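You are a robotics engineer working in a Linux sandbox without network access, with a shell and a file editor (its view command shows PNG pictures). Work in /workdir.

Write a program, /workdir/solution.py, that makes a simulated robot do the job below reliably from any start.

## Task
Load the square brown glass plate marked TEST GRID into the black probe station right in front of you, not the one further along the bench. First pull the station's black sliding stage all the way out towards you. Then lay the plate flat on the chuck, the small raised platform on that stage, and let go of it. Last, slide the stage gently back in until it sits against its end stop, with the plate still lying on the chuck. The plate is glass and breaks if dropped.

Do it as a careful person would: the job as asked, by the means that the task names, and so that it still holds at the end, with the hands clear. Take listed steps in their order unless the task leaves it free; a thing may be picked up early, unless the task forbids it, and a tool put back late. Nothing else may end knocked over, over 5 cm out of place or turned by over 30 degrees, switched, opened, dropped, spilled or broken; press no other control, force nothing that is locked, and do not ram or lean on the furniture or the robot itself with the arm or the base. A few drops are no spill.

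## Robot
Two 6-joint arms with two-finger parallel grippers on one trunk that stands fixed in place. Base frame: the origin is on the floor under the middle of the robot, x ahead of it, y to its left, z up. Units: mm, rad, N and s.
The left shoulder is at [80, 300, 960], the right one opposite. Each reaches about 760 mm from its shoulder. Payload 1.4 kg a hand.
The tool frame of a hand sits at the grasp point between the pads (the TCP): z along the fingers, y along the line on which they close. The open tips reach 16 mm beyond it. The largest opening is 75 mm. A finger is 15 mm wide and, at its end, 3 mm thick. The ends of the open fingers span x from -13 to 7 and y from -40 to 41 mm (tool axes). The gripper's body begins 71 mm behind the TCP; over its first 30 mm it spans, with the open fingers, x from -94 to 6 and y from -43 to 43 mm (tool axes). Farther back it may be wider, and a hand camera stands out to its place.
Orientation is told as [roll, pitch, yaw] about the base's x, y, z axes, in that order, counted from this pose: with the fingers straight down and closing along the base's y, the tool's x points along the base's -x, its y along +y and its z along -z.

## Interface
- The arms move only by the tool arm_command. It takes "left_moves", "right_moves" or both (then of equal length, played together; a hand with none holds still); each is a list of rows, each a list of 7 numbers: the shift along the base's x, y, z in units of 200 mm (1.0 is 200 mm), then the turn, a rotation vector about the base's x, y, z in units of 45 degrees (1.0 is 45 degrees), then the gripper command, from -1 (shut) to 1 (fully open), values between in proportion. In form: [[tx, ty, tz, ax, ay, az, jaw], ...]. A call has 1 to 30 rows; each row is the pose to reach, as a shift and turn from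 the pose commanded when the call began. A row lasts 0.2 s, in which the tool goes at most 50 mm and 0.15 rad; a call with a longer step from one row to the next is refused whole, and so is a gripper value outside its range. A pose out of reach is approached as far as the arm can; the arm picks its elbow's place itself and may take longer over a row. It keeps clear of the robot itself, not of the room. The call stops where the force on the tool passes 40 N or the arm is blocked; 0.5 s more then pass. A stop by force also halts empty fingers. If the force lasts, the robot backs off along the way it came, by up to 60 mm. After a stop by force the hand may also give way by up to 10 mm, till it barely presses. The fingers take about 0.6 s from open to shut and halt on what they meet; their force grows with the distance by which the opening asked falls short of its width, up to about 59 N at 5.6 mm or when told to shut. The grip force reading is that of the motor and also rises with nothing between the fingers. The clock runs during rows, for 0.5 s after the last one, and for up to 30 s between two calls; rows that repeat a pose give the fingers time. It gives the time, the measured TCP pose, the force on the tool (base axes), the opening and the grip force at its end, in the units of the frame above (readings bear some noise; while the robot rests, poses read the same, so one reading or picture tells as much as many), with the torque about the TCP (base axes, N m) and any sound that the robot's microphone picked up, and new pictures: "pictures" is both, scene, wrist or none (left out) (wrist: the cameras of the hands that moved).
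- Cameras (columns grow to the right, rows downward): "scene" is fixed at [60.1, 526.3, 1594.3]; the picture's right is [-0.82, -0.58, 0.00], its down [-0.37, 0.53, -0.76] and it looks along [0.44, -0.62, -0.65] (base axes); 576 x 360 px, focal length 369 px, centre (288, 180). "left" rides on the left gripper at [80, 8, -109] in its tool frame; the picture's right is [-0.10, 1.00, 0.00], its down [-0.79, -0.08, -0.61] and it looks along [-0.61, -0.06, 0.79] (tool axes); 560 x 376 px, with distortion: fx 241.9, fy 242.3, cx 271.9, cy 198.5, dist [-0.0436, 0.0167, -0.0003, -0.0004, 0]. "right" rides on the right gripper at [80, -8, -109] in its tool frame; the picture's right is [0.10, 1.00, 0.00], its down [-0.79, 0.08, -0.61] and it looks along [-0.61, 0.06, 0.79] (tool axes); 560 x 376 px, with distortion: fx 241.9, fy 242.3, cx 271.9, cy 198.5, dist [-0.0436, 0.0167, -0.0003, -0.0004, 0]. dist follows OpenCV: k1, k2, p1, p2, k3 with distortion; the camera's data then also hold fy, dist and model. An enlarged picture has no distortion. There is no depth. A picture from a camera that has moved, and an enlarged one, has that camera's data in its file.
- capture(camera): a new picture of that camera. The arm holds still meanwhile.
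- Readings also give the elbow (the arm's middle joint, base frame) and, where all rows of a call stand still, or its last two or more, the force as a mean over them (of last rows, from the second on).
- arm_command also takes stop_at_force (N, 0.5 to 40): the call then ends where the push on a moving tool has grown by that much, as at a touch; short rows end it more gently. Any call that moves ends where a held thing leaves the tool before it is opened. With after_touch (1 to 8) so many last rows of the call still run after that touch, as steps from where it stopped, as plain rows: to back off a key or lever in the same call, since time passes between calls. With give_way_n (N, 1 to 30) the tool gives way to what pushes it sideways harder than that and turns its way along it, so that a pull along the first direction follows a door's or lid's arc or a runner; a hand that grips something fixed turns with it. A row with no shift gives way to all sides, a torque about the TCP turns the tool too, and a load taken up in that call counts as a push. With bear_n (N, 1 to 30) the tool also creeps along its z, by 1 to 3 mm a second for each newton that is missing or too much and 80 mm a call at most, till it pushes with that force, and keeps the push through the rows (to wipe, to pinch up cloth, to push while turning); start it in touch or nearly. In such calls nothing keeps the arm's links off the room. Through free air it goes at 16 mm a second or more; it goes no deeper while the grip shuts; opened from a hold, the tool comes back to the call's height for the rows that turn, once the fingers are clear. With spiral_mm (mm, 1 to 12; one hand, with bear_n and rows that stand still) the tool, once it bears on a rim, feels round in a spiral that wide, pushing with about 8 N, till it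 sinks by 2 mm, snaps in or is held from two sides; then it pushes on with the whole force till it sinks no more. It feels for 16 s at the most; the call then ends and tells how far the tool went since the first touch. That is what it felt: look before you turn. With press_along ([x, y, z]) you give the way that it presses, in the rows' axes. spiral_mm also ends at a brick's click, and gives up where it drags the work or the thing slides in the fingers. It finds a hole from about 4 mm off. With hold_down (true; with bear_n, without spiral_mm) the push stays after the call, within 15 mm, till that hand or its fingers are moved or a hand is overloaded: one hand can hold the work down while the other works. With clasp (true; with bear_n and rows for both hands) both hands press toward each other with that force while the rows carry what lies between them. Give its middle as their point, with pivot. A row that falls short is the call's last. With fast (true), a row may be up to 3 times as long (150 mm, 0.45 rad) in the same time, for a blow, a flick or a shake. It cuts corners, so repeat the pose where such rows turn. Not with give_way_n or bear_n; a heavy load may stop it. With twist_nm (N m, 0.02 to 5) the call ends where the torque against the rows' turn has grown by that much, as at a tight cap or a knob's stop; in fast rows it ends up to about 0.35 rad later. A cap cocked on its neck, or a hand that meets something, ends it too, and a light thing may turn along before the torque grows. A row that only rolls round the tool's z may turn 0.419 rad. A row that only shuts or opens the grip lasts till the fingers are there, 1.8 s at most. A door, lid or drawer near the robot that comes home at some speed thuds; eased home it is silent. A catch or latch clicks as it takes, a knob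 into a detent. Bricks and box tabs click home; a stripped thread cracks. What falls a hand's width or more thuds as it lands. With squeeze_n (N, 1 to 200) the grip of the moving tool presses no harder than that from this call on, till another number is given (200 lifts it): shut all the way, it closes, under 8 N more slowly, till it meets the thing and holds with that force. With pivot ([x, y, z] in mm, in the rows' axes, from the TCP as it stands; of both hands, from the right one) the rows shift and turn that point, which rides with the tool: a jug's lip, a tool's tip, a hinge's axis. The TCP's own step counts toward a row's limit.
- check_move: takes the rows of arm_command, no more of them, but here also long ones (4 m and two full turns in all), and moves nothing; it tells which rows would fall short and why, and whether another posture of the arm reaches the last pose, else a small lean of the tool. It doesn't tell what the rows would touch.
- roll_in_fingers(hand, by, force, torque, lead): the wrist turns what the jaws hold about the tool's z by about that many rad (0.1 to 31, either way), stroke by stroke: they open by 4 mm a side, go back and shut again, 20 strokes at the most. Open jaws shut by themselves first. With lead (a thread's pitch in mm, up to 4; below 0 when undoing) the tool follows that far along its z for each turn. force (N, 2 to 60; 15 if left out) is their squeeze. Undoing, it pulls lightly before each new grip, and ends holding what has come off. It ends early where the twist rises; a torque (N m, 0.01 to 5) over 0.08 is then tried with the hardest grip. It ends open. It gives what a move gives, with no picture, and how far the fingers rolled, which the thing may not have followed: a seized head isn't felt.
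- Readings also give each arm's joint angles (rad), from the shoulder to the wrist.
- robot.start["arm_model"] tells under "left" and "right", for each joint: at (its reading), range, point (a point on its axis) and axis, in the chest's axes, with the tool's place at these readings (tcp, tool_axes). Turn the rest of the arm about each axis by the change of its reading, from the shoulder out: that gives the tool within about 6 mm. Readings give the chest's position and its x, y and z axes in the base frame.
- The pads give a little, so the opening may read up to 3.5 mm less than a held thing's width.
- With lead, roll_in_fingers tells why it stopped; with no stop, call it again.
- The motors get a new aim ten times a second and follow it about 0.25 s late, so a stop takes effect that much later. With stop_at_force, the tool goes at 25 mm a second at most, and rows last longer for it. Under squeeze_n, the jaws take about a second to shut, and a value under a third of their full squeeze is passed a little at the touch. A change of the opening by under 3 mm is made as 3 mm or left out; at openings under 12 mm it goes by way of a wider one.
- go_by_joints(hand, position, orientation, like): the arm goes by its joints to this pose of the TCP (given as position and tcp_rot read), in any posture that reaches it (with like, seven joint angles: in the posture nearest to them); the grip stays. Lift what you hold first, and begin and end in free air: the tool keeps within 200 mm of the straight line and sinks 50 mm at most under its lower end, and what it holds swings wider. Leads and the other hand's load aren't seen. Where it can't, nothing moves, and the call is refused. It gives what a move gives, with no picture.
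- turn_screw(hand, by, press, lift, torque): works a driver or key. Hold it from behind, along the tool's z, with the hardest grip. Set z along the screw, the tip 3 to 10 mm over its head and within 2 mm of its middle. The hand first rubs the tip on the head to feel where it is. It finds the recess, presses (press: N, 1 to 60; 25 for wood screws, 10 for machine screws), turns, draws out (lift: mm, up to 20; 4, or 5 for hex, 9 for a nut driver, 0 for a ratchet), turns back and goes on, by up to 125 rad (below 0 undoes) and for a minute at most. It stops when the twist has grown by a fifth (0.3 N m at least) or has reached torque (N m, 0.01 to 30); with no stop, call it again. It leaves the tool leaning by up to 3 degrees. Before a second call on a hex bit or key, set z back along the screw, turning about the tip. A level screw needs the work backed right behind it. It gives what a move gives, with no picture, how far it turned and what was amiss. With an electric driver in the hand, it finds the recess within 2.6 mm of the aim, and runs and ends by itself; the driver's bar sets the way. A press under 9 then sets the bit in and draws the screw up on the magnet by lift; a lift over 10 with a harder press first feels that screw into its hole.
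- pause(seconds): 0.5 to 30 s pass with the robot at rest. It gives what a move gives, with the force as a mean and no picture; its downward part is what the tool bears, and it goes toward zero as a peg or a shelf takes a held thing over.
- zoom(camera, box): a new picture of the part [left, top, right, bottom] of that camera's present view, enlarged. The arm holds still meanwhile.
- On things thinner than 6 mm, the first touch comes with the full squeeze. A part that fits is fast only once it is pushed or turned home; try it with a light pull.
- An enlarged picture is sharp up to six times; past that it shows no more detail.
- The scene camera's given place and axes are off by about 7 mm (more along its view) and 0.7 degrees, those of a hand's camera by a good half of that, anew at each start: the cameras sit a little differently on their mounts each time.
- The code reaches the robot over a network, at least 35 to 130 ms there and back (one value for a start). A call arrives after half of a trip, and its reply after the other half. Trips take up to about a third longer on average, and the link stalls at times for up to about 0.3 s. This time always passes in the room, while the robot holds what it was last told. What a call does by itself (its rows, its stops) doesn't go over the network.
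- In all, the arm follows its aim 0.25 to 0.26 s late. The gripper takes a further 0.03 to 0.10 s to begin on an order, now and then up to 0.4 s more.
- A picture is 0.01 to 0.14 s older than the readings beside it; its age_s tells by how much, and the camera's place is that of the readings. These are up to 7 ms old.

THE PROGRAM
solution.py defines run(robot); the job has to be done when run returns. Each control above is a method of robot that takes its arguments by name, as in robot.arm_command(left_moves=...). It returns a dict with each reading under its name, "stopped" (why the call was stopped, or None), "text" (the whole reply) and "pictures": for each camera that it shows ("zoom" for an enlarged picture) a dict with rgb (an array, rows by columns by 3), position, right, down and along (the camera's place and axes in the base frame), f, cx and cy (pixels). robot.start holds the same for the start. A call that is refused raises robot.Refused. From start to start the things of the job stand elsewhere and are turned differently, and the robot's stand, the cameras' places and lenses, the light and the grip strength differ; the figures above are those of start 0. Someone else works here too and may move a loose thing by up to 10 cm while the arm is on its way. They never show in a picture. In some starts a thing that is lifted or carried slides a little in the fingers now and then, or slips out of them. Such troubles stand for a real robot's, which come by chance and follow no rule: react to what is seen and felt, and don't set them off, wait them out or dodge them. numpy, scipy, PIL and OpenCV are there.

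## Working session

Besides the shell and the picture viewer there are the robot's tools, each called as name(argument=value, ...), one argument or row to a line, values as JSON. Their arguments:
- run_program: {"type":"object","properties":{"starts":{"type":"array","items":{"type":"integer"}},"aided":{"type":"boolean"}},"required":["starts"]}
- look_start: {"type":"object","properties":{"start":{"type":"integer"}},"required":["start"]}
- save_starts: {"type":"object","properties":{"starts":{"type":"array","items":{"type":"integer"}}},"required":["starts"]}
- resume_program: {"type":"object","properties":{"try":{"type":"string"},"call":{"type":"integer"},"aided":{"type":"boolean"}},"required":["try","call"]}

Start 0 reads:
time_s: 0.0
left_position: [397.3, 299.5, 885.3]
left_tcp_rot: [0.003, -0.002, -0.008]
left_ft_force: [0.1, -0.2, -0.5]
left_torque: [0.02, 0.02, 0.03]
left_finger_gap: 75.1
left_finger_force: 0.0
left_joint angles: [0.003, 0.466, 0.0, 1.627, 1.047, 1.574, -0.005]
left_elbow: [199.0, 298.8, 1196.0]
right_position: [397.8, -297.2, 884.4]
right_tcp_rot: [0.007, -0.003, 0.01]
right_ft_force: [0.1, 0.2, 0.8]
right_torque: [0.0, -0.01, 0.05]
right_finger_gap: 75.1
right_finger_force: 0.1
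right_joint angles: [0.005, 0.468, 0.0, 1.627, 1.044, 1.564, -0.005]
right_elbow: [198.9, -299.0, 1196.1]
chest position: [-0.0, 0.0, 960.0]
chest axes: [[1.0, 0.0, 0.0], [0.0, 1.0, 0.0], [0.0, 0.0, 1.0]]
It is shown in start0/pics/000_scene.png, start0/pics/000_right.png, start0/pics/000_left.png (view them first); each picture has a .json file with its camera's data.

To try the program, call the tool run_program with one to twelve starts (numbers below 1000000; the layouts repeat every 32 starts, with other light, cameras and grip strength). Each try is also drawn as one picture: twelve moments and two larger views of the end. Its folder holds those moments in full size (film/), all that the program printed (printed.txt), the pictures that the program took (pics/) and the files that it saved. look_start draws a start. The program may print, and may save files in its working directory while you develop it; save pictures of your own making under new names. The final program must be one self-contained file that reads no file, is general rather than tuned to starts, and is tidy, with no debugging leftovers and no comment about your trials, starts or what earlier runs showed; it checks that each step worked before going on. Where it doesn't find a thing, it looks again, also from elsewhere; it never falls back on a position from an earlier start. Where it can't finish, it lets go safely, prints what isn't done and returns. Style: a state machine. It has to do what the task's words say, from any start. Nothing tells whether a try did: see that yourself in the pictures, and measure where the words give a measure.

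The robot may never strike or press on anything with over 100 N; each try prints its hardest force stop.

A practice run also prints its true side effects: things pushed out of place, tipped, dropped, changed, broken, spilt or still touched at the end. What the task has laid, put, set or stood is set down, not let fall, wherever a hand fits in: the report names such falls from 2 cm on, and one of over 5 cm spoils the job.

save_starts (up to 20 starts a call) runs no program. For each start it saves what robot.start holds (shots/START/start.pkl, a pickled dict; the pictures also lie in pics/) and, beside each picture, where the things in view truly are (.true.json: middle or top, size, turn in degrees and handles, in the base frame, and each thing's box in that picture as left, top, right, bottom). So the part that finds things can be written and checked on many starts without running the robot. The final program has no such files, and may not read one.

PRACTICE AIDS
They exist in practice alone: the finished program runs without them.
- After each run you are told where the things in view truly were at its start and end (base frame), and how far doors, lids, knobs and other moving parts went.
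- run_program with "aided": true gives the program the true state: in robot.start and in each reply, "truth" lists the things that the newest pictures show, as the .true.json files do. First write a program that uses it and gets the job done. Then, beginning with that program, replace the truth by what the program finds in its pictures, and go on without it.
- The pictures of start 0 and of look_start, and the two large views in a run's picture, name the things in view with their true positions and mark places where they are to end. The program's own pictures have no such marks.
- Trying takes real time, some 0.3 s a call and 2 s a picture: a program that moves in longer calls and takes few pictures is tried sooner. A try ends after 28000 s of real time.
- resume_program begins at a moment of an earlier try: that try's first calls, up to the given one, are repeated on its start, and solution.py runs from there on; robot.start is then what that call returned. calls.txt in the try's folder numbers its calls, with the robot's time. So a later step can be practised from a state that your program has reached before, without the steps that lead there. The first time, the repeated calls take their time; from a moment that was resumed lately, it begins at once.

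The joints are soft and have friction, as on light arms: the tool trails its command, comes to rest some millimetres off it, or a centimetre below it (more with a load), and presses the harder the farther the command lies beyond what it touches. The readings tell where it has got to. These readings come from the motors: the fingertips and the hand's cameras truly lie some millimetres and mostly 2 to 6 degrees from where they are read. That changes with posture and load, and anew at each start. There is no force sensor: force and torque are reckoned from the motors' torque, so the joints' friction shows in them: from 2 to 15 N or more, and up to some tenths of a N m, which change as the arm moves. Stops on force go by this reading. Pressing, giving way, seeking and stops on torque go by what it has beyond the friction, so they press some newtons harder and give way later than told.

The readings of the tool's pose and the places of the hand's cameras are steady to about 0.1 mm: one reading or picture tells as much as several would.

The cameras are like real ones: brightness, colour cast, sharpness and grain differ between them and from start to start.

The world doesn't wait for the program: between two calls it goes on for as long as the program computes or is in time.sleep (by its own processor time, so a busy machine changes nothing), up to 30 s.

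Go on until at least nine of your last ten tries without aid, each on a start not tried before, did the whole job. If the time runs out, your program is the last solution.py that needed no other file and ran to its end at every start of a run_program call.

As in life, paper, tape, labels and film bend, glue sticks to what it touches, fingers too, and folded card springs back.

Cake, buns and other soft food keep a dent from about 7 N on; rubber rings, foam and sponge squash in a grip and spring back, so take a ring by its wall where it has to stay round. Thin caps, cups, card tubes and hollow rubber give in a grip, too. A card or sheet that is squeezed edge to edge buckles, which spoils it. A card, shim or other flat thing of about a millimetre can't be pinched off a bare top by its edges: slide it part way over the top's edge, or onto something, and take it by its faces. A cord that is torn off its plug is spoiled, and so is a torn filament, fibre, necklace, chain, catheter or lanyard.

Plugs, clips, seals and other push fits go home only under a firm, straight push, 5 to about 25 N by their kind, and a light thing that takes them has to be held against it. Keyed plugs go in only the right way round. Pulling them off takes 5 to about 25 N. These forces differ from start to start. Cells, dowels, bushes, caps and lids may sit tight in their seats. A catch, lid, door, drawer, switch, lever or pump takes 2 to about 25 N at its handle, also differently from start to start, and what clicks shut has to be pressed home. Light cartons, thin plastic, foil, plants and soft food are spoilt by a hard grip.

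```bash
cd /workdir; ls -laR . | head -50; cat start0/pics/*.json; nproc; python3 -c "import cv2, scipy, numpy; print(cv2.__version__, scipy.__version__, numpy.__version__)"
```

```text
.:
total 16
drwxr-xr-x  4 agent agent 4096 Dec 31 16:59 .
drwxr-xr-x 22 root  root  4096 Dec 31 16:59 ..
drwxr-xr-x  2 agent agent 4096 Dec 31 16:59 pics
drwxr-xr-x  3 agent agent 4096 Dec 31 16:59 start0

./pics:
total 8
drwxr-xr-x 2 agent agent 4096 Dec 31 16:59 .
drwxr-xr-x 4 agent agent 4096 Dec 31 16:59 ..

./start0:
total 12
drwxr-xr-x 3 agent agent 4096 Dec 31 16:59 .
drwxr-xr-x 4 agent agent 4096 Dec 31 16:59 ..
drwxr-xr-x 2 agent agent 4096 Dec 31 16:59 pics

./start0/pics:
total 892
drwxr-xr-x 2 agent agent   4096 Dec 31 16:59 .
drwxr-xr-x 3 agent agent   4096 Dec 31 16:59 ..
-rw-r--r-- 1 agent agent    275 Jan  1  1970 000_left.json
-rw-r--r-- 1 agent agent 211978 Jan  1  1970 000_left.png
-rw-r--r-- 1 agent agent    274 Jan  1  1970 000_right.json
-rw-r--r-- 1 agent agent 303880 Jan  1  1970 000_right.png
-rw-r--r-- 1 agent agent    194 Jan  1  1970 000_scene.json
-rw-r--r-- 1 agent agent 370884 Jan  1  1970 000_scene.png
{"position": [317.2, 307.6, 995.0], "right": [0.1047, 0.9945, 0.0043], "down": [0.7852, -0.0854, 0.6133], "along": [0.6103, -0.0608, -0.7898], "f": 241.9, "cx": 271.9, "cy": 198.5, "fy": 242.3, "dist": [-0.0436, 0.0167, -0.0003, -0.0004, 0], "model": "radial", "age_s": 0.05}{"position": [317.7, -306.7, 994.2], "right": [-0.109, 0.994, 0.0068], "down": [0.7842, 0.0818, 0.6151], "along": [0.6109, 0.0725, -0.7884], "f": 241.9, "cx": 271.9, "cy": 198.5, "fy": 242.3, "dist": [-0.0436, 0.0167, -0.0003, -0.0004, 0], "model": "radial", "age_s": 0.028}{"position": [60.1, 526.3, 1594.3], "right": [-0.8172, -0.5763, 0.0], "down": [-0.3722, 0.5278, -0.7634], "along": [0.44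, -0.6239, -0.6459], "f": 368.6, "cx": 288.0, "cy": 180.0, "age_s": 0.091}2
4.12.0 1.16.1 2.3.5
```

View /workdir/start0/pics/000_scene.png

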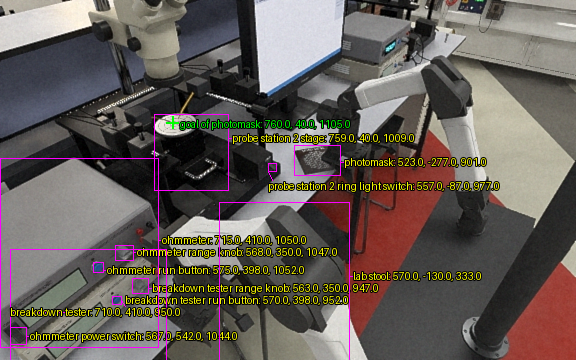

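View /workdir/start0/pics/000_right.png

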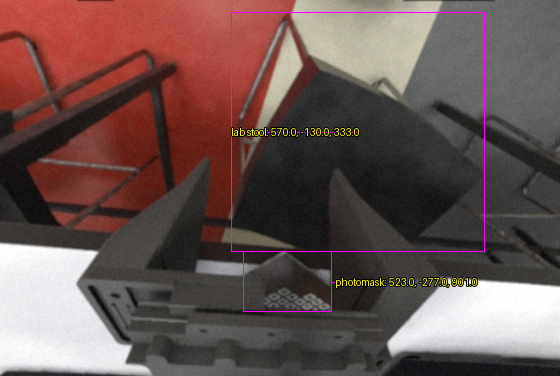

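View /workdir/start0/pics/000_left.png

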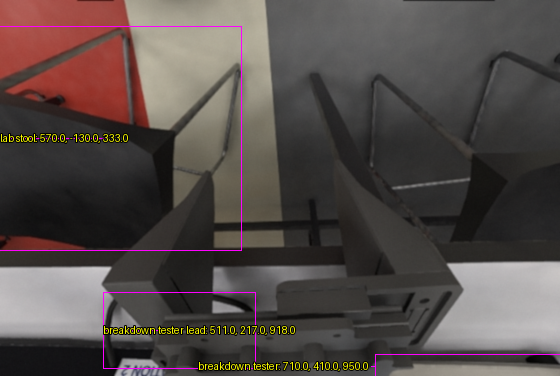

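save_starts(
  starts=[0,1,2,3,4,5,6,7,8,9,10,11,12,13,14,15],
)

```text
shots/0: start.pkl, pics/000_scene.true.json, pics/000_right.true.json, pics/000_left.true.json
shots/1: start.pkl, pics/000_scene.true.json, pics/000_right.true.json, pics/000_left.true.json
shots/2: start.pkl, pics/000_scene.true.json, pics/000_right.true.json, pics/000_left.true.json
shots/3: start.pkl, pics/000_scene.true.json, pics/000_right.true.json, pics/000_left.true.json
shots/4: start.pkl, pics/000_scene.true.json, pics/000_right.true.json, pics/000_left.true.json
shots/5: start.pkl, pics/000_scene.true.json, pics/000_right.true.json, pics/000_left.true.json
shots/6: start.pkl, pics/000_scene.true.json, pics/000_right.true.json, pics/000_left.true.json
shots/7: start.pkl, pics/000_scene.true.json, pics/000_right.true.json, pics/000_left.true.json
shots/8: start.pkl, pics/000_scene.true.json, pics/000_right.true.json, pics/000_left.true.json
shots/9: start.pkl, pics/000_scene.true.json, pics/000_right.true.json, pics/000_left.true.json
shots/10: start.pkl, pics/000_scene.true.json, pics/000_right.true.json, pics/000_left.true.json
start 11: the simulator could not run this start; take another
shots/12: start.pkl, pics/000_scene.true.json, pics/000_right.true.json, pics/000_left.true.json
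shots/13: start.pkl, pics/000_scene.true.json, pics/000_right.true.json, pics/000_left.true.json
shots/14: start.pkl, pics/000_scene.true.json, pics/000_right.true.json, pics/000_left.true.json
shots/15: start.pkl, pics/000_scene.true.json, pics/000_right.true.json, pics/000_left.true.json
```

look_start(
  start=1,
)

```text
time_s: 0.0
left_position: [398.8, 297.7, 885.4]
left_tcp_rot: [-0.005, -0.01, -0.009]
left_ft_force: [-0.9, -0.9, -0.2]
left_torque: [0.0, -0.03, -0.01]
left_finger_gap: 75.1
left_finger_force: 0.1
left_joint angles: [0.005, 0.464, 0.0, 1.628, 1.04, 1.564, -0.003]
left_elbow: [198.2, 299.0, 1195.9]
right_position: [397.4, -300.7, 884.3]
right_tcp_rot: [0.007, 0.0, 0.0]
right_ft_force: [-0.2, -0.7, -0.3]
right_torque: [-0.02, 0.0, -0.03]
right_finger_gap: 75.1
right_finger_force: 0.0
right_joint angles: [-0.005, 0.468, 0.0, 1.628, 1.045, 1.564, -0.003]
right_elbow: [199.0, -301.1, 1196.0]
chest position: [-0.1, 0.1, 959.9]
chest axes: [[1.0, 0.0, 0.0], [0.0, 1.0, 0.0], [0.0, 0.0, 1.0]]
pictures: runs/002_start1/pics/000_scene.png, runs/002_start1/pics/000_right.png, runs/002_start1/pics/000_left.png
```

save_starts(
  starts=[16,17,18,19,20,21,22,23,24,25,26,27,28,29,30,31],
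)

```text
shots/16: start.pkl, pics/000_scene.true.json, pics/000_right.true.json, pics/000_left.true.json
start 17: the simulator could not run this start; take another
shots/18: start.pkl, pics/000_scene.true.json, pics/000_right.true.json, pics/000_left.true.json
shots/19: start.pkl, pics/000_scene.true.json, pics/000_right.true.json, pics/000_left.true.json
shots/20: start.pkl, pics/000_scene.true.json, pics/000_right.true.json, pics/000_left.true.json
shots/21: start.pkl, pics/000_scene.true.json, pics/000_right.true.json, pics/000_left.true.json
shots/22: start.pkl, pics/000_scene.true.json, pics/000_right.true.json, pics/000_left.true.json
shots/23: start.pkl, pics/000_scene.true.json, pics/000_right.true.json, pics/000_left.true.json
shots/24: start.pkl, pics/000_scene.true.json, pics/000_right.true.json, pics/000_left.true.json
shots/25: start.pkl, pics/000_scene.true.json, pics/000_right.true.json, pics/000_left.true.json
shots/26: start.pkl, pics/000_scene.true.json, pics/000_right.true.json, pics/000_left.true.json
shots/27: start.pkl, pics/000_scene.true.json, pics/000_right.true.json, pics/000_left.true.json
shots/28: start.pkl, pics/000_scene.true.json, pics/000_right.true.json, pics/000_left.true.json
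shots/29: start.pkl, pics/000_scene.true.json, pics/000_right.true.json, pics/000_left.true.json
shots/30: start.pkl, pics/000_scene.true.json, pics/000_right.true.json, pics/000_left.true.json
shots/31: start.pkl, pics/000_scene.true.json, pics/000_right.true.json, pics/000_left.true.json
```

```bash
cd /workdir; ls -R shots/0 runs | head -40; for c in scene right left; do python3 -m json.tool --compact shots/0/pics/000_$c.true.json; echo; done; python3 -c "
import pickle
d=pickle.load(open('shots/0/start.pkl','rb'))
for k,v in d.items():
    if k=='pictures':
        for c,p in v.items(): print(c,{a:(b.shape if a=='rgb' else b) for a,b in p.items()})
    else: print(k,repr(v))
"
```

```text
runs:
002_start1

runs/002_start1:
pics

runs/002_start1/pics:
000_left.json
000_left.png
000_right.json
000_right.png
000_scene.json
000_scene.png

shots/0:
pics
start.pkl

shots/0/pics:
000_left.json
000_left.png
000_left.true.json
000_right.json
000_right.png
000_right.true.json
000_scene.json
000_scene.png
000_scene.true.json
{"time_s":0.0,"things":[{"name":"probe station 2 stage","centre":[759.0,40.0,1009.0],"handles":[[660.0,50.0,1002.0]],"moves":"slides","axis":[-1.0,0.0,0.0],"now":0.0,"shut_open":[0.0,190.0],"box":[154,114,228,190]},{"name":"photomask","centre":[523.0,-277.0,901.0],"size":[127.0,127.0,2.0],"yaw":50.0,"tilt":0,"foot_top_z":[900.0,902.0],"box":[294,145,340,175]},{"name":"probe station 2 chuck","top":[760.0,40.0,1105.0],"size":[104.0,104.0],"yaw":-90.0},{"name":"breakdown tester lead","centre":[511.0,217.0,918.0],"corners":[[567.0,135.0,925.0],[565.0,282.0,960.0],[493.0,272.0,906.0],[489.0,166.0,904.0]],"top_z":965.0},{"name":"breakdown tester range knob","centre":[563.0,350.0,947.0],"handles":[[559.0,350.0,947.0]],"moves":"turns","axis":[1.0,0.0,0.0],"pivot":[575.0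,350.0,947.0],"now":0.0,"shut_open":[0.0,180.0],"box":[132,278,148,293]},{"name":"breakdown tester run button","centre":[570.0,398.0,952.0],"handles":[[566.0,398.0,952.0]],"moves":"slides","axis":[1.0,0.0,0.0],"now":-0.0,"shut_open":[0.0,4.0],"box":[112,296,121,304]},{"name":"ohmmeter range knob","centre":[568.0,350.0,1047.0],"handles":[[564.0,350.0,1047.0]],"moves":"turns","axis":[1.0,0.0,0.0],"pivot":[580.0,350.0,1047.0],"now":0.0,"shut_open":[0.0,180.0],"box":[115,245,133,260]},{"name":"ohmmeter run button","centre":[575.0,398.0,1052.0],"handles":[[571.0,398.0,1052.0]],"moves":"slides","axis":[1.0,0.0,0.0],"now":-0.0,"shut_open":[0.0,4.0],"box":[93,262,103,272]},{"name":"probe station 2 ring light switch","centre":[557.0,-87.0,977.0],"handles":[[552.0,-87.0,975.0]],"moves":"turns","axis":[0.0,1.0,0.0],"pivot":[570.0,-87.0,983.0],"now":-0.0,"shut_open":[0.0,50.0],"box":[268,163,276,171]},{"name":"ohmmeter power switch","centre":[567.0,542.0,1044.0],"handles":[[562.0,542.0,1042.0]],"moves":"turns","axis":[0.0,1.0,0.0],"pivot":[580.0,542.0,1050.0],"now":-0.0,"shut_open":[0.0,50.0],"box":[10,327,26,344]},{"name":"breakdown tester","centre":[710.0,410.0,950.0],"size":[300.0,269.0,100.0],"yaw":-90.0,"tilt":0,"foot_top_z":[900.0,1000.0],"box":[10,249,166,360]},{"name":"ohmmeter","centre":[715.0,410.0,1050.0],"size":[300.0,269.0,100.0],"yaw":-90.0,"tilt":0,"foot_top_z":[1000.0,1100.0],"box":[0,158,158,347]},{"name":"lab stool","centre":[570.0,-130.0,333.0],"size":[436.0,426.0,666.0],"yaw":-110.0,"tilt":0,"foot_top_z":[0.0,666.0],"box":[219,202,349,360]}]}

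{"time_s":0.0,"things":[{"name":"probe station 2 stage","centre":[759.0,40.0,1009.0],"handles":[[660.0,50.0,1002.0]],"moves":"slides","axis":[-1.0,0.0,0.0],"now":0.0,"shut_open":[0.0,190.0]},{"name":"photomask","centre":[523.0,-277.0,901.0],"size":[127.0,127.0,2.0],"yaw":50.0,"tilt":0,"foot_top_z":[900.0,902.0],"box":[243,251,331,311]},{"name":"probe station 2 chuck","top":[760.0,40.0,1105.0],"size":[104.0,104.0],"yaw":-90.0},{"name":"breakdown tester lead","centre":[511.0,217.0,918.0],"corners":[[567.0,135.0,925.0],[565.0,282.0,960.0],[493.0,272.0,906.0],[489.0,166.0,904.0]],"top_z":965.0},{"name":"breakdown tester range knob","centre":[563.0,350.0,947.0],"handles":[[559.0,350.0,947.0]],"moves":"turns","axis":[1.0,0.0,0.0],"pivot":[575.0,350.0,947.0],"now":0.0,"shut_open":[0.0,180.0]},{"name":"breakdown tester run button","centre":[570.0,398.0,952.0],"handles":[[566.0,398.0,952.0]],"moves":"slides","axis":[1.0,0.0,0.0],"now":-0.0,"shut_open":[0.0,4.0]},{"name":"ohmmeter range knob","centre":[568.0,350.0,1047.0],"handles":[[564.0,350.0,1047.0]],"moves":"turns","axis":[1.0,0.0,0.0],"pivot":[580.0,350.0,1047.0],"now":0.0,"shut_open":[0.0,180.0]},{"name":"ohmmeter run button","centre":[575.0,398.0,1052.0],"handles":[[571.0,398.0,1052.0]],"moves":"slides","axis":[1.0,0.0,0.0],"now":-0.0,"shut_open":[0.0,4.0]},{"name":"probe station 2 ring light switch","centre":[557.0,-87.0,977.0],"handles":[[552.0,-87.0,975.0]],"moves":"turns","axis":[0.0,1.0,0.0],"pivot":[570.0,-87.0,983.0],"now":-0.0,"shut_open":[0.0,50.0]},{"name":"ohmmeter power switch","centre":[567.0,542.0,1044.0],"handles":[[562.0,542.0,1042.0]],"moves":"turns","axis":[0.0,1.0,0.0],"pivot":[580.0,542.0,1050.0],"now":-0.0,"shut_open":[0.0,50.0]},{"name":"breakdown tester","centre":[710.0,410.0,950.0],"size":[300.0,269.0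,100.0],"yaw":-90.0,"tilt":0,"foot_top_z":[900.0,1000.0]},{"name":"ohmmeter","centre":[715.0,410.0,1050.0],"size":[300.0,269.0,100.0],"yaw":-90.0,"tilt":0,"foot_top_z":[1000.0,1100.0]},{"name":"lab stool","centre":[570.0,-130.0,333.0],"size":[436.0,426.0,666.0],"yaw":-110.0,"tilt":0,"foot_top_z":[0.0,666.0],"box":[231,12,484,251]}]}

{"time_s":0.0,"things":[{"name":"probe station 2 stage","centre":[759.0,40.0,1009.0],"handles":[[660.0,50.0,1002.0]],"moves":"slides","axis":[-1.0,0.0,0.0],"now":0.0,"shut_open":[0.0,190.0]},{"name":"photomask","centre":[523.0,-277.0,901.0],"size":[127.0,127.0,2.0],"yaw":50.0,"tilt":0,"foot_top_z":[900.0,902.0]},{"name":"probe station 2 chuck","top":[760.0,40.0,1105.0],"size":[104.0,104.0],"yaw":-90.0},{"name":"breakdown tester lead","centre":[511.0,217.0,918.0],"corners":[[567.0,135.0,925.0],[565.0,282.0,960.0],[493.0,272.0,906.0],[489.0,166.0,904.0]],"top_z":965.0,"box":[103,292,255,368]},{"name":"breakdown tester range knob","centre":[563.0,350.0,947.0],"handles":[[559.0,350.0,947.0]],"moves":"turns","axis":[1.0,0.0,0.0],"pivot":[575.0,350.0,947.0],"now":0.0,"shut_open":[0.0,180.0]},{"name":"breakdown tester run button","centre":[570.0,398.0,952.0],"handles":[[566.0,398.0,952.0]],"moves":"slides","axis":[1.0,0.0,0.0],"now":-0.0,"shut_open":[0.0,4.0]},{"name":"ohmmeter range knob","centre":[568.0,350.0,1047.0],"handles":[[564.0,350.0,1047.0]],"moves":"turns","axis":[1.0,0.0,0.0],"pivot":[580.0,350.0,1047.0],"now":0.0,"shut_open":[0.0,180.0]},{"name":"ohmmeter run button","centre":[575.0,398.0,1052.0],"handles":[[571.0,398.0,1052.0]],"moves":"slides","axis":[1.0,0.0,0.0],"now":-0.0,"shut_open":[0.0,4.0]},{"name":"probe station 2 ring light switch","centre":[557.0,-87.0,977.0],"handles":[[552.0,-87.0,975.0]],"moves":"turns","axis":[0.0,1.0,0.0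],"pivot":[570.0,-87.0,983.0],"now":-0.0,"shut_open":[0.0,50.0]},{"name":"ohmmeter power switch","centre":[567.0,542.0,1044.0],"handles":[[562.0,542.0,1042.0]],"moves":"turns","axis":[0.0,1.0,0.0],"pivot":[580.0,542.0,1050.0],"now":-0.0,"shut_open":[0.0,50.0]},{"name":"breakdown tester","centre":[710.0,410.0,950.0],"size":[300.0,269.0,100.0],"yaw":-90.0,"tilt":0,"foot_top_z":[900.0,1000.0],"box":[375,354,571,399]},{"name":"ohmmeter","centre":[715.0,410.0,1050.0],"size":[300.0,269.0,100.0],"yaw":-90.0,"tilt":0,"foot_top_z":[1000.0,1100.0]},{"name":"lab stool","centre":[570.0,-130.0,333.0],"size":[436.0,426.0,666.0],"yaw":-110.0,"tilt":0,"foot_top_z":[0.0,666.0],"box":[-27,26,241,250]}]}

stopped None
text 'time_s: 0.0\nleft_position: [397.3, 299.5, 885.3]\nleft_tcp_rot: [0.003, -0.002, -0.008]\nleft_ft_force: [0.1, -0.2, -0.5]\nleft_torque: [0.02, 0.02, 0.03]\nleft_finger_gap: 75.1\nleft_finger_force: 0.0\nleft_joint angles: [0.003, 0.466, 0.0, 1.627, 1.047, 1.574, -0.005]\nleft_elbow: [199.0, 298.8, 1196.0]\nright_position: [397.8, -297.2, 884.4]\nright_tcp_rot: [0.007, -0.003, 0.01]\nright_ft_force: [0.1, 0.2, 0.8]\nright_torque: [0.0, -0.01, 0.05]\nright_finger_gap: 75.1\nright_finger_force: 0.1\nright_joint angles: [0.005, 0.468, 0.0, 1.627, 1.044, 1.564, -0.005]\nright_elbow: [198.9, -299.0, 1196.1]\nchest position: [-0.0, 0.0, 960.0]\nchest axes: [[1.0, 0.0, 0.0], [0.0, 1.0, 0.0], [0.0, 0.0, 1.0]]'
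time_s 0.0
left_position [397.3, 299.5, 885.3]
left_tcp_rot [0.003, -0.002, -0.008]
left_ft_force [0.1, -0.2, -0.5]
left_torque [0.02, 0.02, 0.03]
left_finger_gap 75.1
left_finger_force 0.0
left_joint angles [0.003, 0.466, 0.0, 1.627, 1.047, 1.574, -0.005]
left_elbow [199.0, 298.8, 1196.0]
right_position [397.8, -297.2, 884.4]
right_tcp_rot [0.007, -0.003, 0.01]
right_ft_force [0.1, 0.2, 0.8]
right_torque [0.0, -0.01, 0.05]
right_finger_gap 75.1
right_finger_force 0.1
right_joint angles [0.005, 0.468, 0.0, 1.627, 1.044, 1.564, -0.005]
right_elbow [198.9, -299.0, 1196.1]
chest position [-0.0, 0.0, 960.0]
chest axes [[1.0, 0.0, 0.0], [0.0, 1.0, 0.0], [0.0, 0.0, 1.0]]
scene {'position': array([  60.1,  526.3, 1594.3]), 'right': array([-0.8172, -0.5763,  0.    ]), 'down': array([-0.3722,  0.5278, -0.7634]), 'along': array([ 0.44  , -0.6239, -0.6459]), 'f': 368.6, 'cx': 288.0, 'cy': 180.0, 'age_s': 0.091, 'rgb': (360, 576, 3)}
right {'position': array([ 317.7, -306.7,  994.2]), 'right': array([-0.109 ,  0.994 ,  0.0068]), 'down': array([0.7842, 0.0818, 0.6151]), 'along': array([ 0.6109,  0.0725, -0.7884]), 'f': 241.9, 'cx': 271.9, 'cy': 198.5, 'fy': 242.3, 'dist': array([-0.0436,  0.0167, -0.0003, -0.0004,  0.    ]), 'model': 'radial', 'age_s': 0.028, 'rgb': (376, 560, 3)}
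left {'position': array([317.2, 307.6, 995. ]), 'right': array([0.1047, 0.9945, 0.0043]), 'down': array([ 0.7852, -0.0854,  0.6133]), 'along': array([ 0.6103, -0.0608, -0.7898]), 'f': 241.9, 'cx': 271.9, 'cy': 198.5, 'fy': 242.3, 'dist': array([-0.0436,  0.0167, -0.0003, -0.0004,  0.    ]), 'model': 'radial', 'age_s': 0.05, 'rgb': (376, 560, 3)}
arm_model {'left': {'at': [0.00419, 0.46653, 0.0, 1.62665, 1.0465, 1.57499, -0.00489], 'range': [[-2.58309, 3.01942], [-1.53589, 2.05949], [0.0, 0.0], [0.03491, 3.05433], [-1.53589, 1.53589], [0.03491, 3.10669], [-2.05949, 2.05949]], 'point': [[60.0, 300.0, -40.9], [80.0, 299.9, 0.0], [80.0, 299.9, 0.0], [198.8, 299.4, 235.8], [441.0, 298.4, 165.5], [480.6, 298.3, 91.6], [441.2, 298.6, 56.2]], 'axis': [[0.0, 0.0, -1.0], [0.0041, 1.0, 0.0], [0.0, 0.0, 0.0], [0.0041, 1.0, 0.0], [0.0041, 1.0, 0.0], [1.0, -0.0041, 0.0018], [-0.0018, -0.0043, 1.0]], 'slides': [False, False, False, False, False, False, False], 'tcp': [397.5, 299.5, -74.8], 'tool_axes': [[-1.0, 0.009, -0.0018], [0.009, 1.0, 0.0043], [0.0018, 0.0043, -1.0]]}, 'right': {'at': [0.00524, 0.46757, 0.0, 1.62734, 1.04388, 1.56364, -0.00471], 'range': [[-2.58309, 3.01942], [-1.53589, 2.05949], [0.0, 0.0], [0.03491, 3.05433], [-1.53589, 1.53589], [0.03491, 3.10669], [-2.05949, 2.05949]], 'point': [[60.0, -300.0, -40.9], [80.0, -299.9, 0.0], [80.0, -299.9, 0.0], [199.0, -299.3, 235.7], [441.1, -298.0, 165.0], [480.8, -297.8, 91.2], [441.5, -297.8, 55.7]], 'axis': [[0.0, 0.0, 1.0], [-0.0052, 1.0, 0.0], [0.0, 0.0, 0.0], [-0.0052, 1.0, 0.0], [-0.0052, 1.0, 0.0], [-1.0, -0.0052, -0.003], [0.003, 0.0072, -1.0]], 'slides': [False, False, False, False, False, False, False], 'tcp': [397.8, -297.2, -75.4], 'tool_axes': [[-0.9999, -0.01, -0.003], [-0.01, 0.9999, 0.0072], [0.003, 0.0072, -1.0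]]}}
```

```bash
cd /workdir; cat > tab.py <<'EOF'
import json,glob,pickle,os
for s in sorted(int(x) for x in os.listdir('shots')):
    f=f'shots/{s}/pics/000_scene.true.json'
    if not os.path.exists(f): continue
    t={x['name']:x for x in json.load(open(f))['things']}
    d=pickle.load(open(f'shots/{s}/start.pkl','rb'))
    st=t.get('probe station 2 stage',{}); pm=t.get('photomask',{}); ch=t.get('probe station 2 chuck',{})
    sc=d['pictures']['scene']
    print(s,'stage',st.get('centre'),st.get('handles'),st.get('axis'),st.get('now'),st.get('shut_open'),'| pm',pm.get('centre'),pm.get('yaw'),pm.get('size'),'| ch',ch.get('top'),ch.get('yaw'),ch.get('size'))
    print('     cam',sc['position'],sc['along'],sc['f'],d['chest position'],d['right_position'], [k for k in t if 'tester' not in k and 'ohm' not in k and k not in('photomask','probe station 2 stage','probe station 2 chuck','probe station 2 ring light switch')])
EOF
python3 tab.py
```

```text
0 stage [759.0, 40.0, 1009.0] [[660.0, 50.0, 1002.0]] [-1.0, 0.0, 0.0] 0.0 [0.0, 190.0] | pm [523.0, -277.0, 901.0] 50.0 [127.0, 127.0, 2.0] | ch [760.0, 40.0, 1105.0] -90.0 [104.0, 104.0]
     cam [  60.1  526.3 1594.3] [ 0.44   -0.6239 -0.6459] 368.6 [-0.0, 0.0, 960.0] [397.8, -297.2, 884.4] ['lab stool']
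1 stage [809.0, 40.0, 1009.0] [[710.0, 50.0, 1002.0]] [-1.0, 0.0, 0.0] 0.0 [0.0, 190.0] | pm [621.0, -271.0, 901.0] -92.0 [127.0, 127.0, 2.0] | ch [810.0, 40.0, 1105.0] -90.0 [104.0, 104.0]
     cam [ 316.6  527.7 1750.2] [ 0.2362 -0.5455 -0.8041] 383.8 [-0.1, 0.1, 959.9] [397.4, -300.7, 884.3] ['probe station 2 vacuum switch']
2 stage [809.0, 90.0, 1009.0] [[710.0, 100.0, 1002.0]] [-1.0, 0.0, 0.0] 0.0 [0.0, 190.0] | pm [565.0, -248.0, 901.0] 146.0 [127.0, 127.0, 2.0] | ch [810.0, 90.0, 1105.0] -90.0 [104.0, 104.0]
     cam [ 527.9  592.7 1749.4] [ 0.0327 -0.7102 -0.7033] 494.5 [0.1, 0.1, 959.9] [396.5, -300.0, 884.3] ['probe station 2 vacuum switch']
3 stage [759.0, 40.0, 1009.0] [[660.0, 50.0, 1002.0]] [-1.0, 0.0, 0.0] 0.0 [0.0, 190.0] | pm [553.0, -347.0, 901.0] -76.0 [127.0, 127.0, 2.0] | ch [760.0, 40.0, 1105.0] -90.0 [104.0, 104.0]
     cam [  50.1 -585.7 1665. ] [ 0.5013  0.5736 -0.6478] 402.3 [-0.1, -0.2, 959.9] [398.4, -297.5, 884.6] ['probe station 2 vacuum switch', 'lab stool']
4 stage [809.0, 40.0, 1009.0] [[710.0, 50.0, 1002.0]] [-1.0, 0.0, 0.0] 0.0 [0.0, 190.0] | pm [625.0, -313.0, 901.0] 57.0 [127.0, 127.0, 2.0] | ch [810.0, 40.0, 1105.0] -90.0 [104.0, 104.0]
     cam [ 312.3  596.2 1689.1] [ 0.2828 -0.7364 -0.6146] 494.5 [-0.1, 0.0, 959.9] [396.5, -297.4, 884.2] ['probe station 2 vacuum switch', 'lab stool']
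5 stage [809.0, -10.0, 1009.0] [[710.0, 0.0, 1002.0]] [-1.0, 0.0, 0.0] 0.0 [0.0, 190.0] | pm [558.0, -222.0, 901.0] 173.0 [127.0, 127.0, 2.0] | ch [810.0, -10.0, 1105.0] -90.0 [104.0, 104.0]
     cam [   3.4  898.  1696.6] [ 0.4045 -0.7364 -0.5424] 494.5 [-0.0, 0.2, 959.9] [397.8, -300.6, 884.3] ['lab stool']
6 stage [809.0, 40.0, 1009.0] [[710.0, 50.0, 1002.0]] [-1.0, 0.0, 0.0] 0.0 [0.0, 190.0] | pm [558.0, -126.0, 901.0] 75.0 [127.0, 127.0, 2.0] | ch [810.0, 40.0, 1105.0] -90.0 [104.0, 104.0]
     cam [ 130.8  544.  1620.8] [ 0.4186 -0.6071 -0.6754] 362.5 [0.0, 0.1, 960.1] [397.9, -299.6, 884.2] ['probe station 2 vacuum switch', 'lab stool']
7 stage [809.0, 40.0, 1009.0] [[710.0, 50.0, 1002.0]] [-1.0, 0.0, 0.0] 0.0 [0.0, 190.0] | pm [640.0, -337.0, 901.0] -74.0 [127.0, 127.0, 2.0] | ch [810.0, 40.0, 1105.0] -90.0 [104.0, 104.0]
     cam [ -81.   810.9 1739.6] [ 0.4878 -0.6532 -0.5792] 494.5 [0.1, -0.2, 959.9] [396.2, -299.4, 884.4] []
8 stage [809.0, 40.0, 1009.0] [[710.0, 50.0, 1002.0]] [-1.0, 0.0, 0.0] 0.0 [0.0, 190.0] | pm [555.0, -326.0, 901.0] 6.0 [127.0, 127.0, 2.0] | ch [810.0, 40.0, 1105.0] -90.0 [104.0, 104.0]
     cam [ 123.4 -598.7 1664.5] [ 0.4418  0.6029 -0.6644] 378.3 [-0.1, -0.1, 960.1] [397.1, -299.0, 884.5] ['probe station 2 vacuum switch']
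9 stage [759.0, 90.0, 1009.0] [[660.0, 100.0, 1002.0]] [-1.0, 0.0, 0.0] 0.0 [0.0, 190.0] | pm [568.0, -263.0, 901.0] -28.0 [127.0, 127.0, 2.0] | ch [760.0, 90.0, 1105.0] -90.0 [104.0, 104.0]
     cam [ 186.   500.6 1714.8] [ 0.3249 -0.535  -0.7799] 397.3 [-0.1, 0.0, 959.9] [398.1, -299.6, 885.5] ['probe station 2 vacuum switch', 'computer mouse', 'lab stool']
10 stage [809.0, -10.0, 1009.0] [[710.0, 0.0, 1002.0]] [-1.0, 0.0, 0.0] 0.0 [0.0, 190.0] | pm [600.0, -398.0, 901.0] -89.0 [127.0, 127.0, 2.0] | ch [810.0, -10.0, 1105.0] -90.0 [104.0, 104.0]
     cam [  -9.4 -602.6 1608.6] [ 0.6135  0.5346 -0.5812] 410.5 [0.0, 0.0, 959.9] [395.5, -298.4, 885.5] ['probe station 2 vacuum switch', 'lab stool']
12 stage [759.0, 40.0, 1009.0] [[660.0, 50.0, 1002.0]] [-1.0, 0.0, 0.0] 0.0 [0.0, 190.0] | pm [528.0, -283.0, 901.0] 21.0 [127.0, 127.0, 2.0] | ch [760.0, 40.0, 1105.0] -90.0 [104.0, 104.0]
     cam [ 265.5  578.3 1684.5] [ 0.2394 -0.6167 -0.7499] 387.1 [-0.0, -0.0, 960.0] [397.0, -296.9, 884.5] ['probe station 2 vacuum switch', 'lab stool']
13 stage [759.0, 40.0, 1009.0] [[660.0, 50.0, 1002.0]] [-1.0, 0.0, 0.0] 0.0 [0.0, 190.0] | pm [582.0, -233.0, 901.0] 180.0 [127.0, 127.0, 2.0] | ch [760.0, 40.0, 1105.0] -90.0 [104.0, 104.0]
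     cam [ 298.5  572.8 1699.6] [ 0.2063 -0.6065 -0.7678] 394.1 [0.1, 0.1, 960.1] [398.3, -297.9, 884.4] ['probe station 2 vacuum switch', 'lab stool']
14 stage [809.0, 40.0, 1009.0] [[710.0, 50.0, 1002.0]] [-1.0, 0.0, 0.0] 0.0 [0.0, 190.0] | pm [563.0, -319.0, 901.0] 34.0 [127.0, 127.0, 2.0] | ch [810.0, 40.0, 1105.0] -90.0 [104.0, 104.0]
     cam [ 154.7  600.4 1581.5] [ 0.3789 -0.674  -0.6341] 358.6 [0.0, 0.0, 960.1] [397.3, -300.2, 884.3] ['probe station 2 vacuum switch']
15 stage [759.0, 40.0, 1009.0] [[660.0, 50.0, 1002.0]] [-1.0, 0.0, 0.0] 0.0 [0.0, 190.0] | pm [517.0, -308.0, 901.0] 106.0 [127.0, 127.0, 2.0] | ch [760.0, 40.0, 1105.0] -90.0 [104.0, 104.0]
     cam [  84.2  506.9 1641.8] [ 0.4001 -0.5948 -0.6972] 375.7 [-0.0, -0.2, 959.9] [396.7, -297.4, 884.8] ['probe station 2 vacuum switch', 'lab stool']
16 stage [759.0, -10.0, 1009.0] [[660.0, 0.0, 1002.0]] [-1.0, 0.0, 0.0] 0.0 [0.0, 190.0] | pm [543.0, -327.0, 901.0] 31.0 [127.0, 127.0, 2.0] | ch [760.0, -10.0, 1105.0] -90.0 [104.0, 104.0]
     cam [-235.7 -719.8 1834.4] [ 0.6066  0.5089 -0.6108] 494.5 [0.0, -0.2, 960.1] [398.4, -301.6, 884.4] ['probe station 2 vacuum switch', 'lab stool']
18 stage [809.0, -10.0, 1009.0] [[710.0, 0.0, 1002.0]] [-1.0, 0.0, 0.0] 0.0 [0.0, 190.0] | pm [624.0, -358.0, 901.0] 89.0 [127.0, 127.0, 2.0] | ch [810.0, -10.0, 1105.0] -90.0 [104.0, 104.0]
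     cam [ 168.  -446.1 1834.6] [ 0.4077  0.3903 -0.8255] 424.2 [0.1, 0.1, 960.0] [396.0, -302.4, 884.3] ['probe station 2 vacuum switch', 'lab stool']
19 stage [759.0, -10.0, 1009.0] [[660.0, 0.0, 1002.0]] [-1.0, 0.0, 0.0] 0.0 [0.0, 190.0] | pm [522.0, -338.0, 901.0] -31.0 [127.0, 127.0, 2.0] | ch [760.0, -10.0, 1105.0] -90.0 [104.0, 104.0]
     cam [ 276.8  457.3 1800.9] [ 0.2044 -0.504  -0.8391] 376.1 [-0.0, -0.0, 959.9] [397.3, -302.9, 884.9] ['probe station 2 vacuum switch', 'lab stool']
20 stage [759.0, 90.0, 1009.0] [[660.0, 100.0, 1002.0]] [-1.0, 0.0, 0.0] 0.0 [0.0, 190.0] | pm [517.0, -317.0, 901.0] -27.0 [127.0, 127.0, 2.0] | ch [760.0, 90.0, 1105.0] -90.0 [104.0, 104.0]
     cam [ 269.7  504.5 1756.4] [ 0.2585 -0.5286 -0.8086] 385.6 [0.0, -0.1, 960.0] [303.2, -299.8, 884.3] ['probe station 2 vacuum switch']
21 stage [759.0, 90.0, 1009.0] [[660.0, 100.0, 1002.0]] [-1.0, 0.0, 0.0] 0.0 [0.0, 190.0] | pm [524.0, -294.0, 901.0] -35.0 [127.0, 127.0, 2.0] | ch [760.0, 90.0, 1105.0] -90.0 [104.0, 104.0]
     cam [  14.9  495.2 1576.1] [ 0.5018 -0.5963 -0.6266] 381.1 [-0.1, 0.0, 960.1] [397.0, -300.4, 884.2] ['probe station 2 vacuum switch', 'computer mouse', 'lab stool']
22 stage [759.0, 90.0, 1009.0] [[660.0, 100.0, 1002.0]] [-1.0, 0.0, 0.0] 0.0 [0.0, 190.0] | pm [579.0, -275.0, 901.0] -78.0 [127.0, 127.0, 2.0] | ch [760.0, 90.0, 1105.0] -90.0 [104.0, 104.0]
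     cam [ 238.3  825.6 1928.9] [ 0.22   -0.6436 -0.733 ] 494.5 [-0.0, 0.1, 960.0] [397.5, -300.7, 887.3] ['computer mouse']
23 stage [759.0, 90.0, 1009.0] [[660.0, 100.0, 1002.0]] [-1.0, 0.0, 0.0] 0.0 [0.0, 190.0] | pm [551.0, -208.0, 901.0] -59.0 [127.0, 127.0, 2.0] | ch [760.0, 90.0, 1105.0] -90.0 [104.0, 104.0]
     cam [ 218.7  707.  2035.4] [ 0.2188 -0.5332 -0.8172] 494.5 [-0.0, -0.0, 959.8] [396.5, -302.5, 884.5] ['probe station 2 vacuum switch', 'computer mouse']
24 stage [759.0, -10.0, 1009.0] [[660.0, 0.0, 1002.0]] [-1.0, 0.0, 0.0] 0.0 [0.0, 190.0] | pm [555.0, -385.0, 901.0] 20.0 [127.0, 127.0, 2.0] | ch [760.0, -10.0, 1105.0] -90.0 [104.0, 104.0]
     cam [ 460.8  467.3 1842.8] [ 0.0318 -0.6586 -0.7519] 494.5 [-0.0, 0.0, 959.9] [395.6, -300.1, 884.3] ['probe station 2 vacuum switch', 'lab stool']
25 stage [759.0, 40.0, 1009.0] [[660.0, 50.0, 1002.0]] [-1.0, 0.0, 0.0] 0.0 [0.0, 190.0] | pm [563.0, -311.0, 901.0] 75.0 [127.0, 127.0, 2.0] | ch [760.0, 40.0, 1105.0] -90.0 [104.0, 104.0]
     cam [ 190.7  355.3 1829.4] [ 0.3437 -0.4832 -0.8052] 494.5 [-0.2, 0.1, 960.1] [399.2, -297.7, 884.8] ['probe station 2 vacuum switch', 'lab stool']
26 stage [809.0, 40.0, 1009.0] [[710.0, 50.0, 1002.0]] [-1.0, 0.0, 0.0] 0.0 [0.0, 190.0] | pm [623.0, -300.0, 901.0] 27.0 [127.0, 127.0, 2.0] | ch [810.0, 40.0, 1105.0] -90.0 [104.0, 104.0]
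     cam [ 115.   509.8 1649.7] [ 0.4276 -0.5696 -0.7019] 368.8 [-0.0, 0.2, 959.9] [397.7, -303.1, 883.7] ['probe station 2 vacuum switch']
27 stage [759.0, 40.0, 1009.0] [[660.0, 50.0, 1002.0]] [-1.0, 0.0, 0.0] 0.0 [0.0, 190.0] | pm [549.0, -315.0, 901.0] -151.0 [127.0, 127.0, 2.0] | ch [760.0, 40.0, 1105.0] -90.0 [104.0, 104.0]
     cam [ -32.4  817.5 1789.6] [ 0.4024 -0.6698 -0.624 ] 494.5 [-0.2, -0.1, 960.2] [397.7, -301.2, 885.1] ['lab stool']
28 stage [759.0, 40.0, 1009.0] [[660.0, 50.0, 1002.0]] [-1.0, 0.0, 0.0] 0.0 [0.0, 190.0] | pm [540.0, -327.0, 901.0] 139.0 [127.0, 127.0, 2.0] | ch [760.0, 40.0, 1105.0] -90.0 [104.0, 104.0]
     cam [ 316.9  625.4 1643.2] [ 0.1921 -0.6788 -0.7088] 382.1 [-0.0, -0.0, 960.1] [397.6, -300.5, 884.4] ['probe station 2 vacuum switch', 'lab stool']
29 stage [759.0, 40.0, 1009.0] [[660.0, 50.0, 1002.0]] [-1.0, 0.0, 0.0] 0.0 [0.0, 190.0] | pm [556.0, -319.0, 901.0] -101.0 [127.0, 127.0, 2.0] | ch [760.0, 40.0, 1105.0] -90.0 [104.0, 104.0]
     cam [  75.9  765.  1927.5] [ 0.3184 -0.6083 -0.727 ] 494.5 [-0.0, -0.2, 960.0] [398.9, -297.4, 884.5] ['probe station 2 vacuum switch', 'lab stool']
30 stage [759.0, 40.0, 1009.0] [[660.0, 50.0, 1002.0]] [-1.0, 0.0, 0.0] 0.0 [0.0, 190.0] | pm [523.0, -353.0, 901.0] 28.0 [127.0, 127.0, 2.0] | ch [760.0, 40.0, 1105.0] -90.0 [104.0, 104.0]
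     cam [  51.5 -824.6 1992. ] [ 0.3416  0.5974 -0.7256] 494.5 [-0.1, 0.1, 960.0] [396.0, -297.6, 884.4] ['probe station 2 vacuum switch', 'lab stool']
31 stage [759.0, 90.0, 1009.0] [[660.0, 100.0, 1002.0]] [-1.0, 0.0, 0.0] 0.0 [0.0, 190.0] | pm [565.0, -271.0, 901.0] 136.0 [127.0, 127.0, 2.0] | ch [760.0, 90.0, 1105.0] -90.0 [104.0, 104.0]
     cam [ 122.5  392.  1760. ] [ 0.4294 -0.501  -0.7514] 494.5 [0.0, 0.1, 960.0] [397.9, -300.0, 885.2] ['probe station 2 vacuum switch', 'computer mouse', 'lab stool']
```

```bash
cd /workdir; mkdir -p v; python3 -c "
import cv2,numpy as np,os
S=[s for s in range(32) if os.path.exists(f'shots/{s}/pics/000_scene.png')]
for k in range(0,len(S),9):
    ims=[]
    for s in S[k:k+9]:
        im=cv2.imread(f'shots/{s}/pics/000_scene.png'); cv2.putText(im,str(s),(5,20),0,0.7,(0,255,255),2); ims.append(im)
    while len(ims)<9: ims.append(ims[0]*0)
    cv2.imwrite(f'v/m{k//9}.png',np.vstack([np.hstack(ims[i:i+3]) for i in (0,3,6)]))
"
```

```text
(no output)
```

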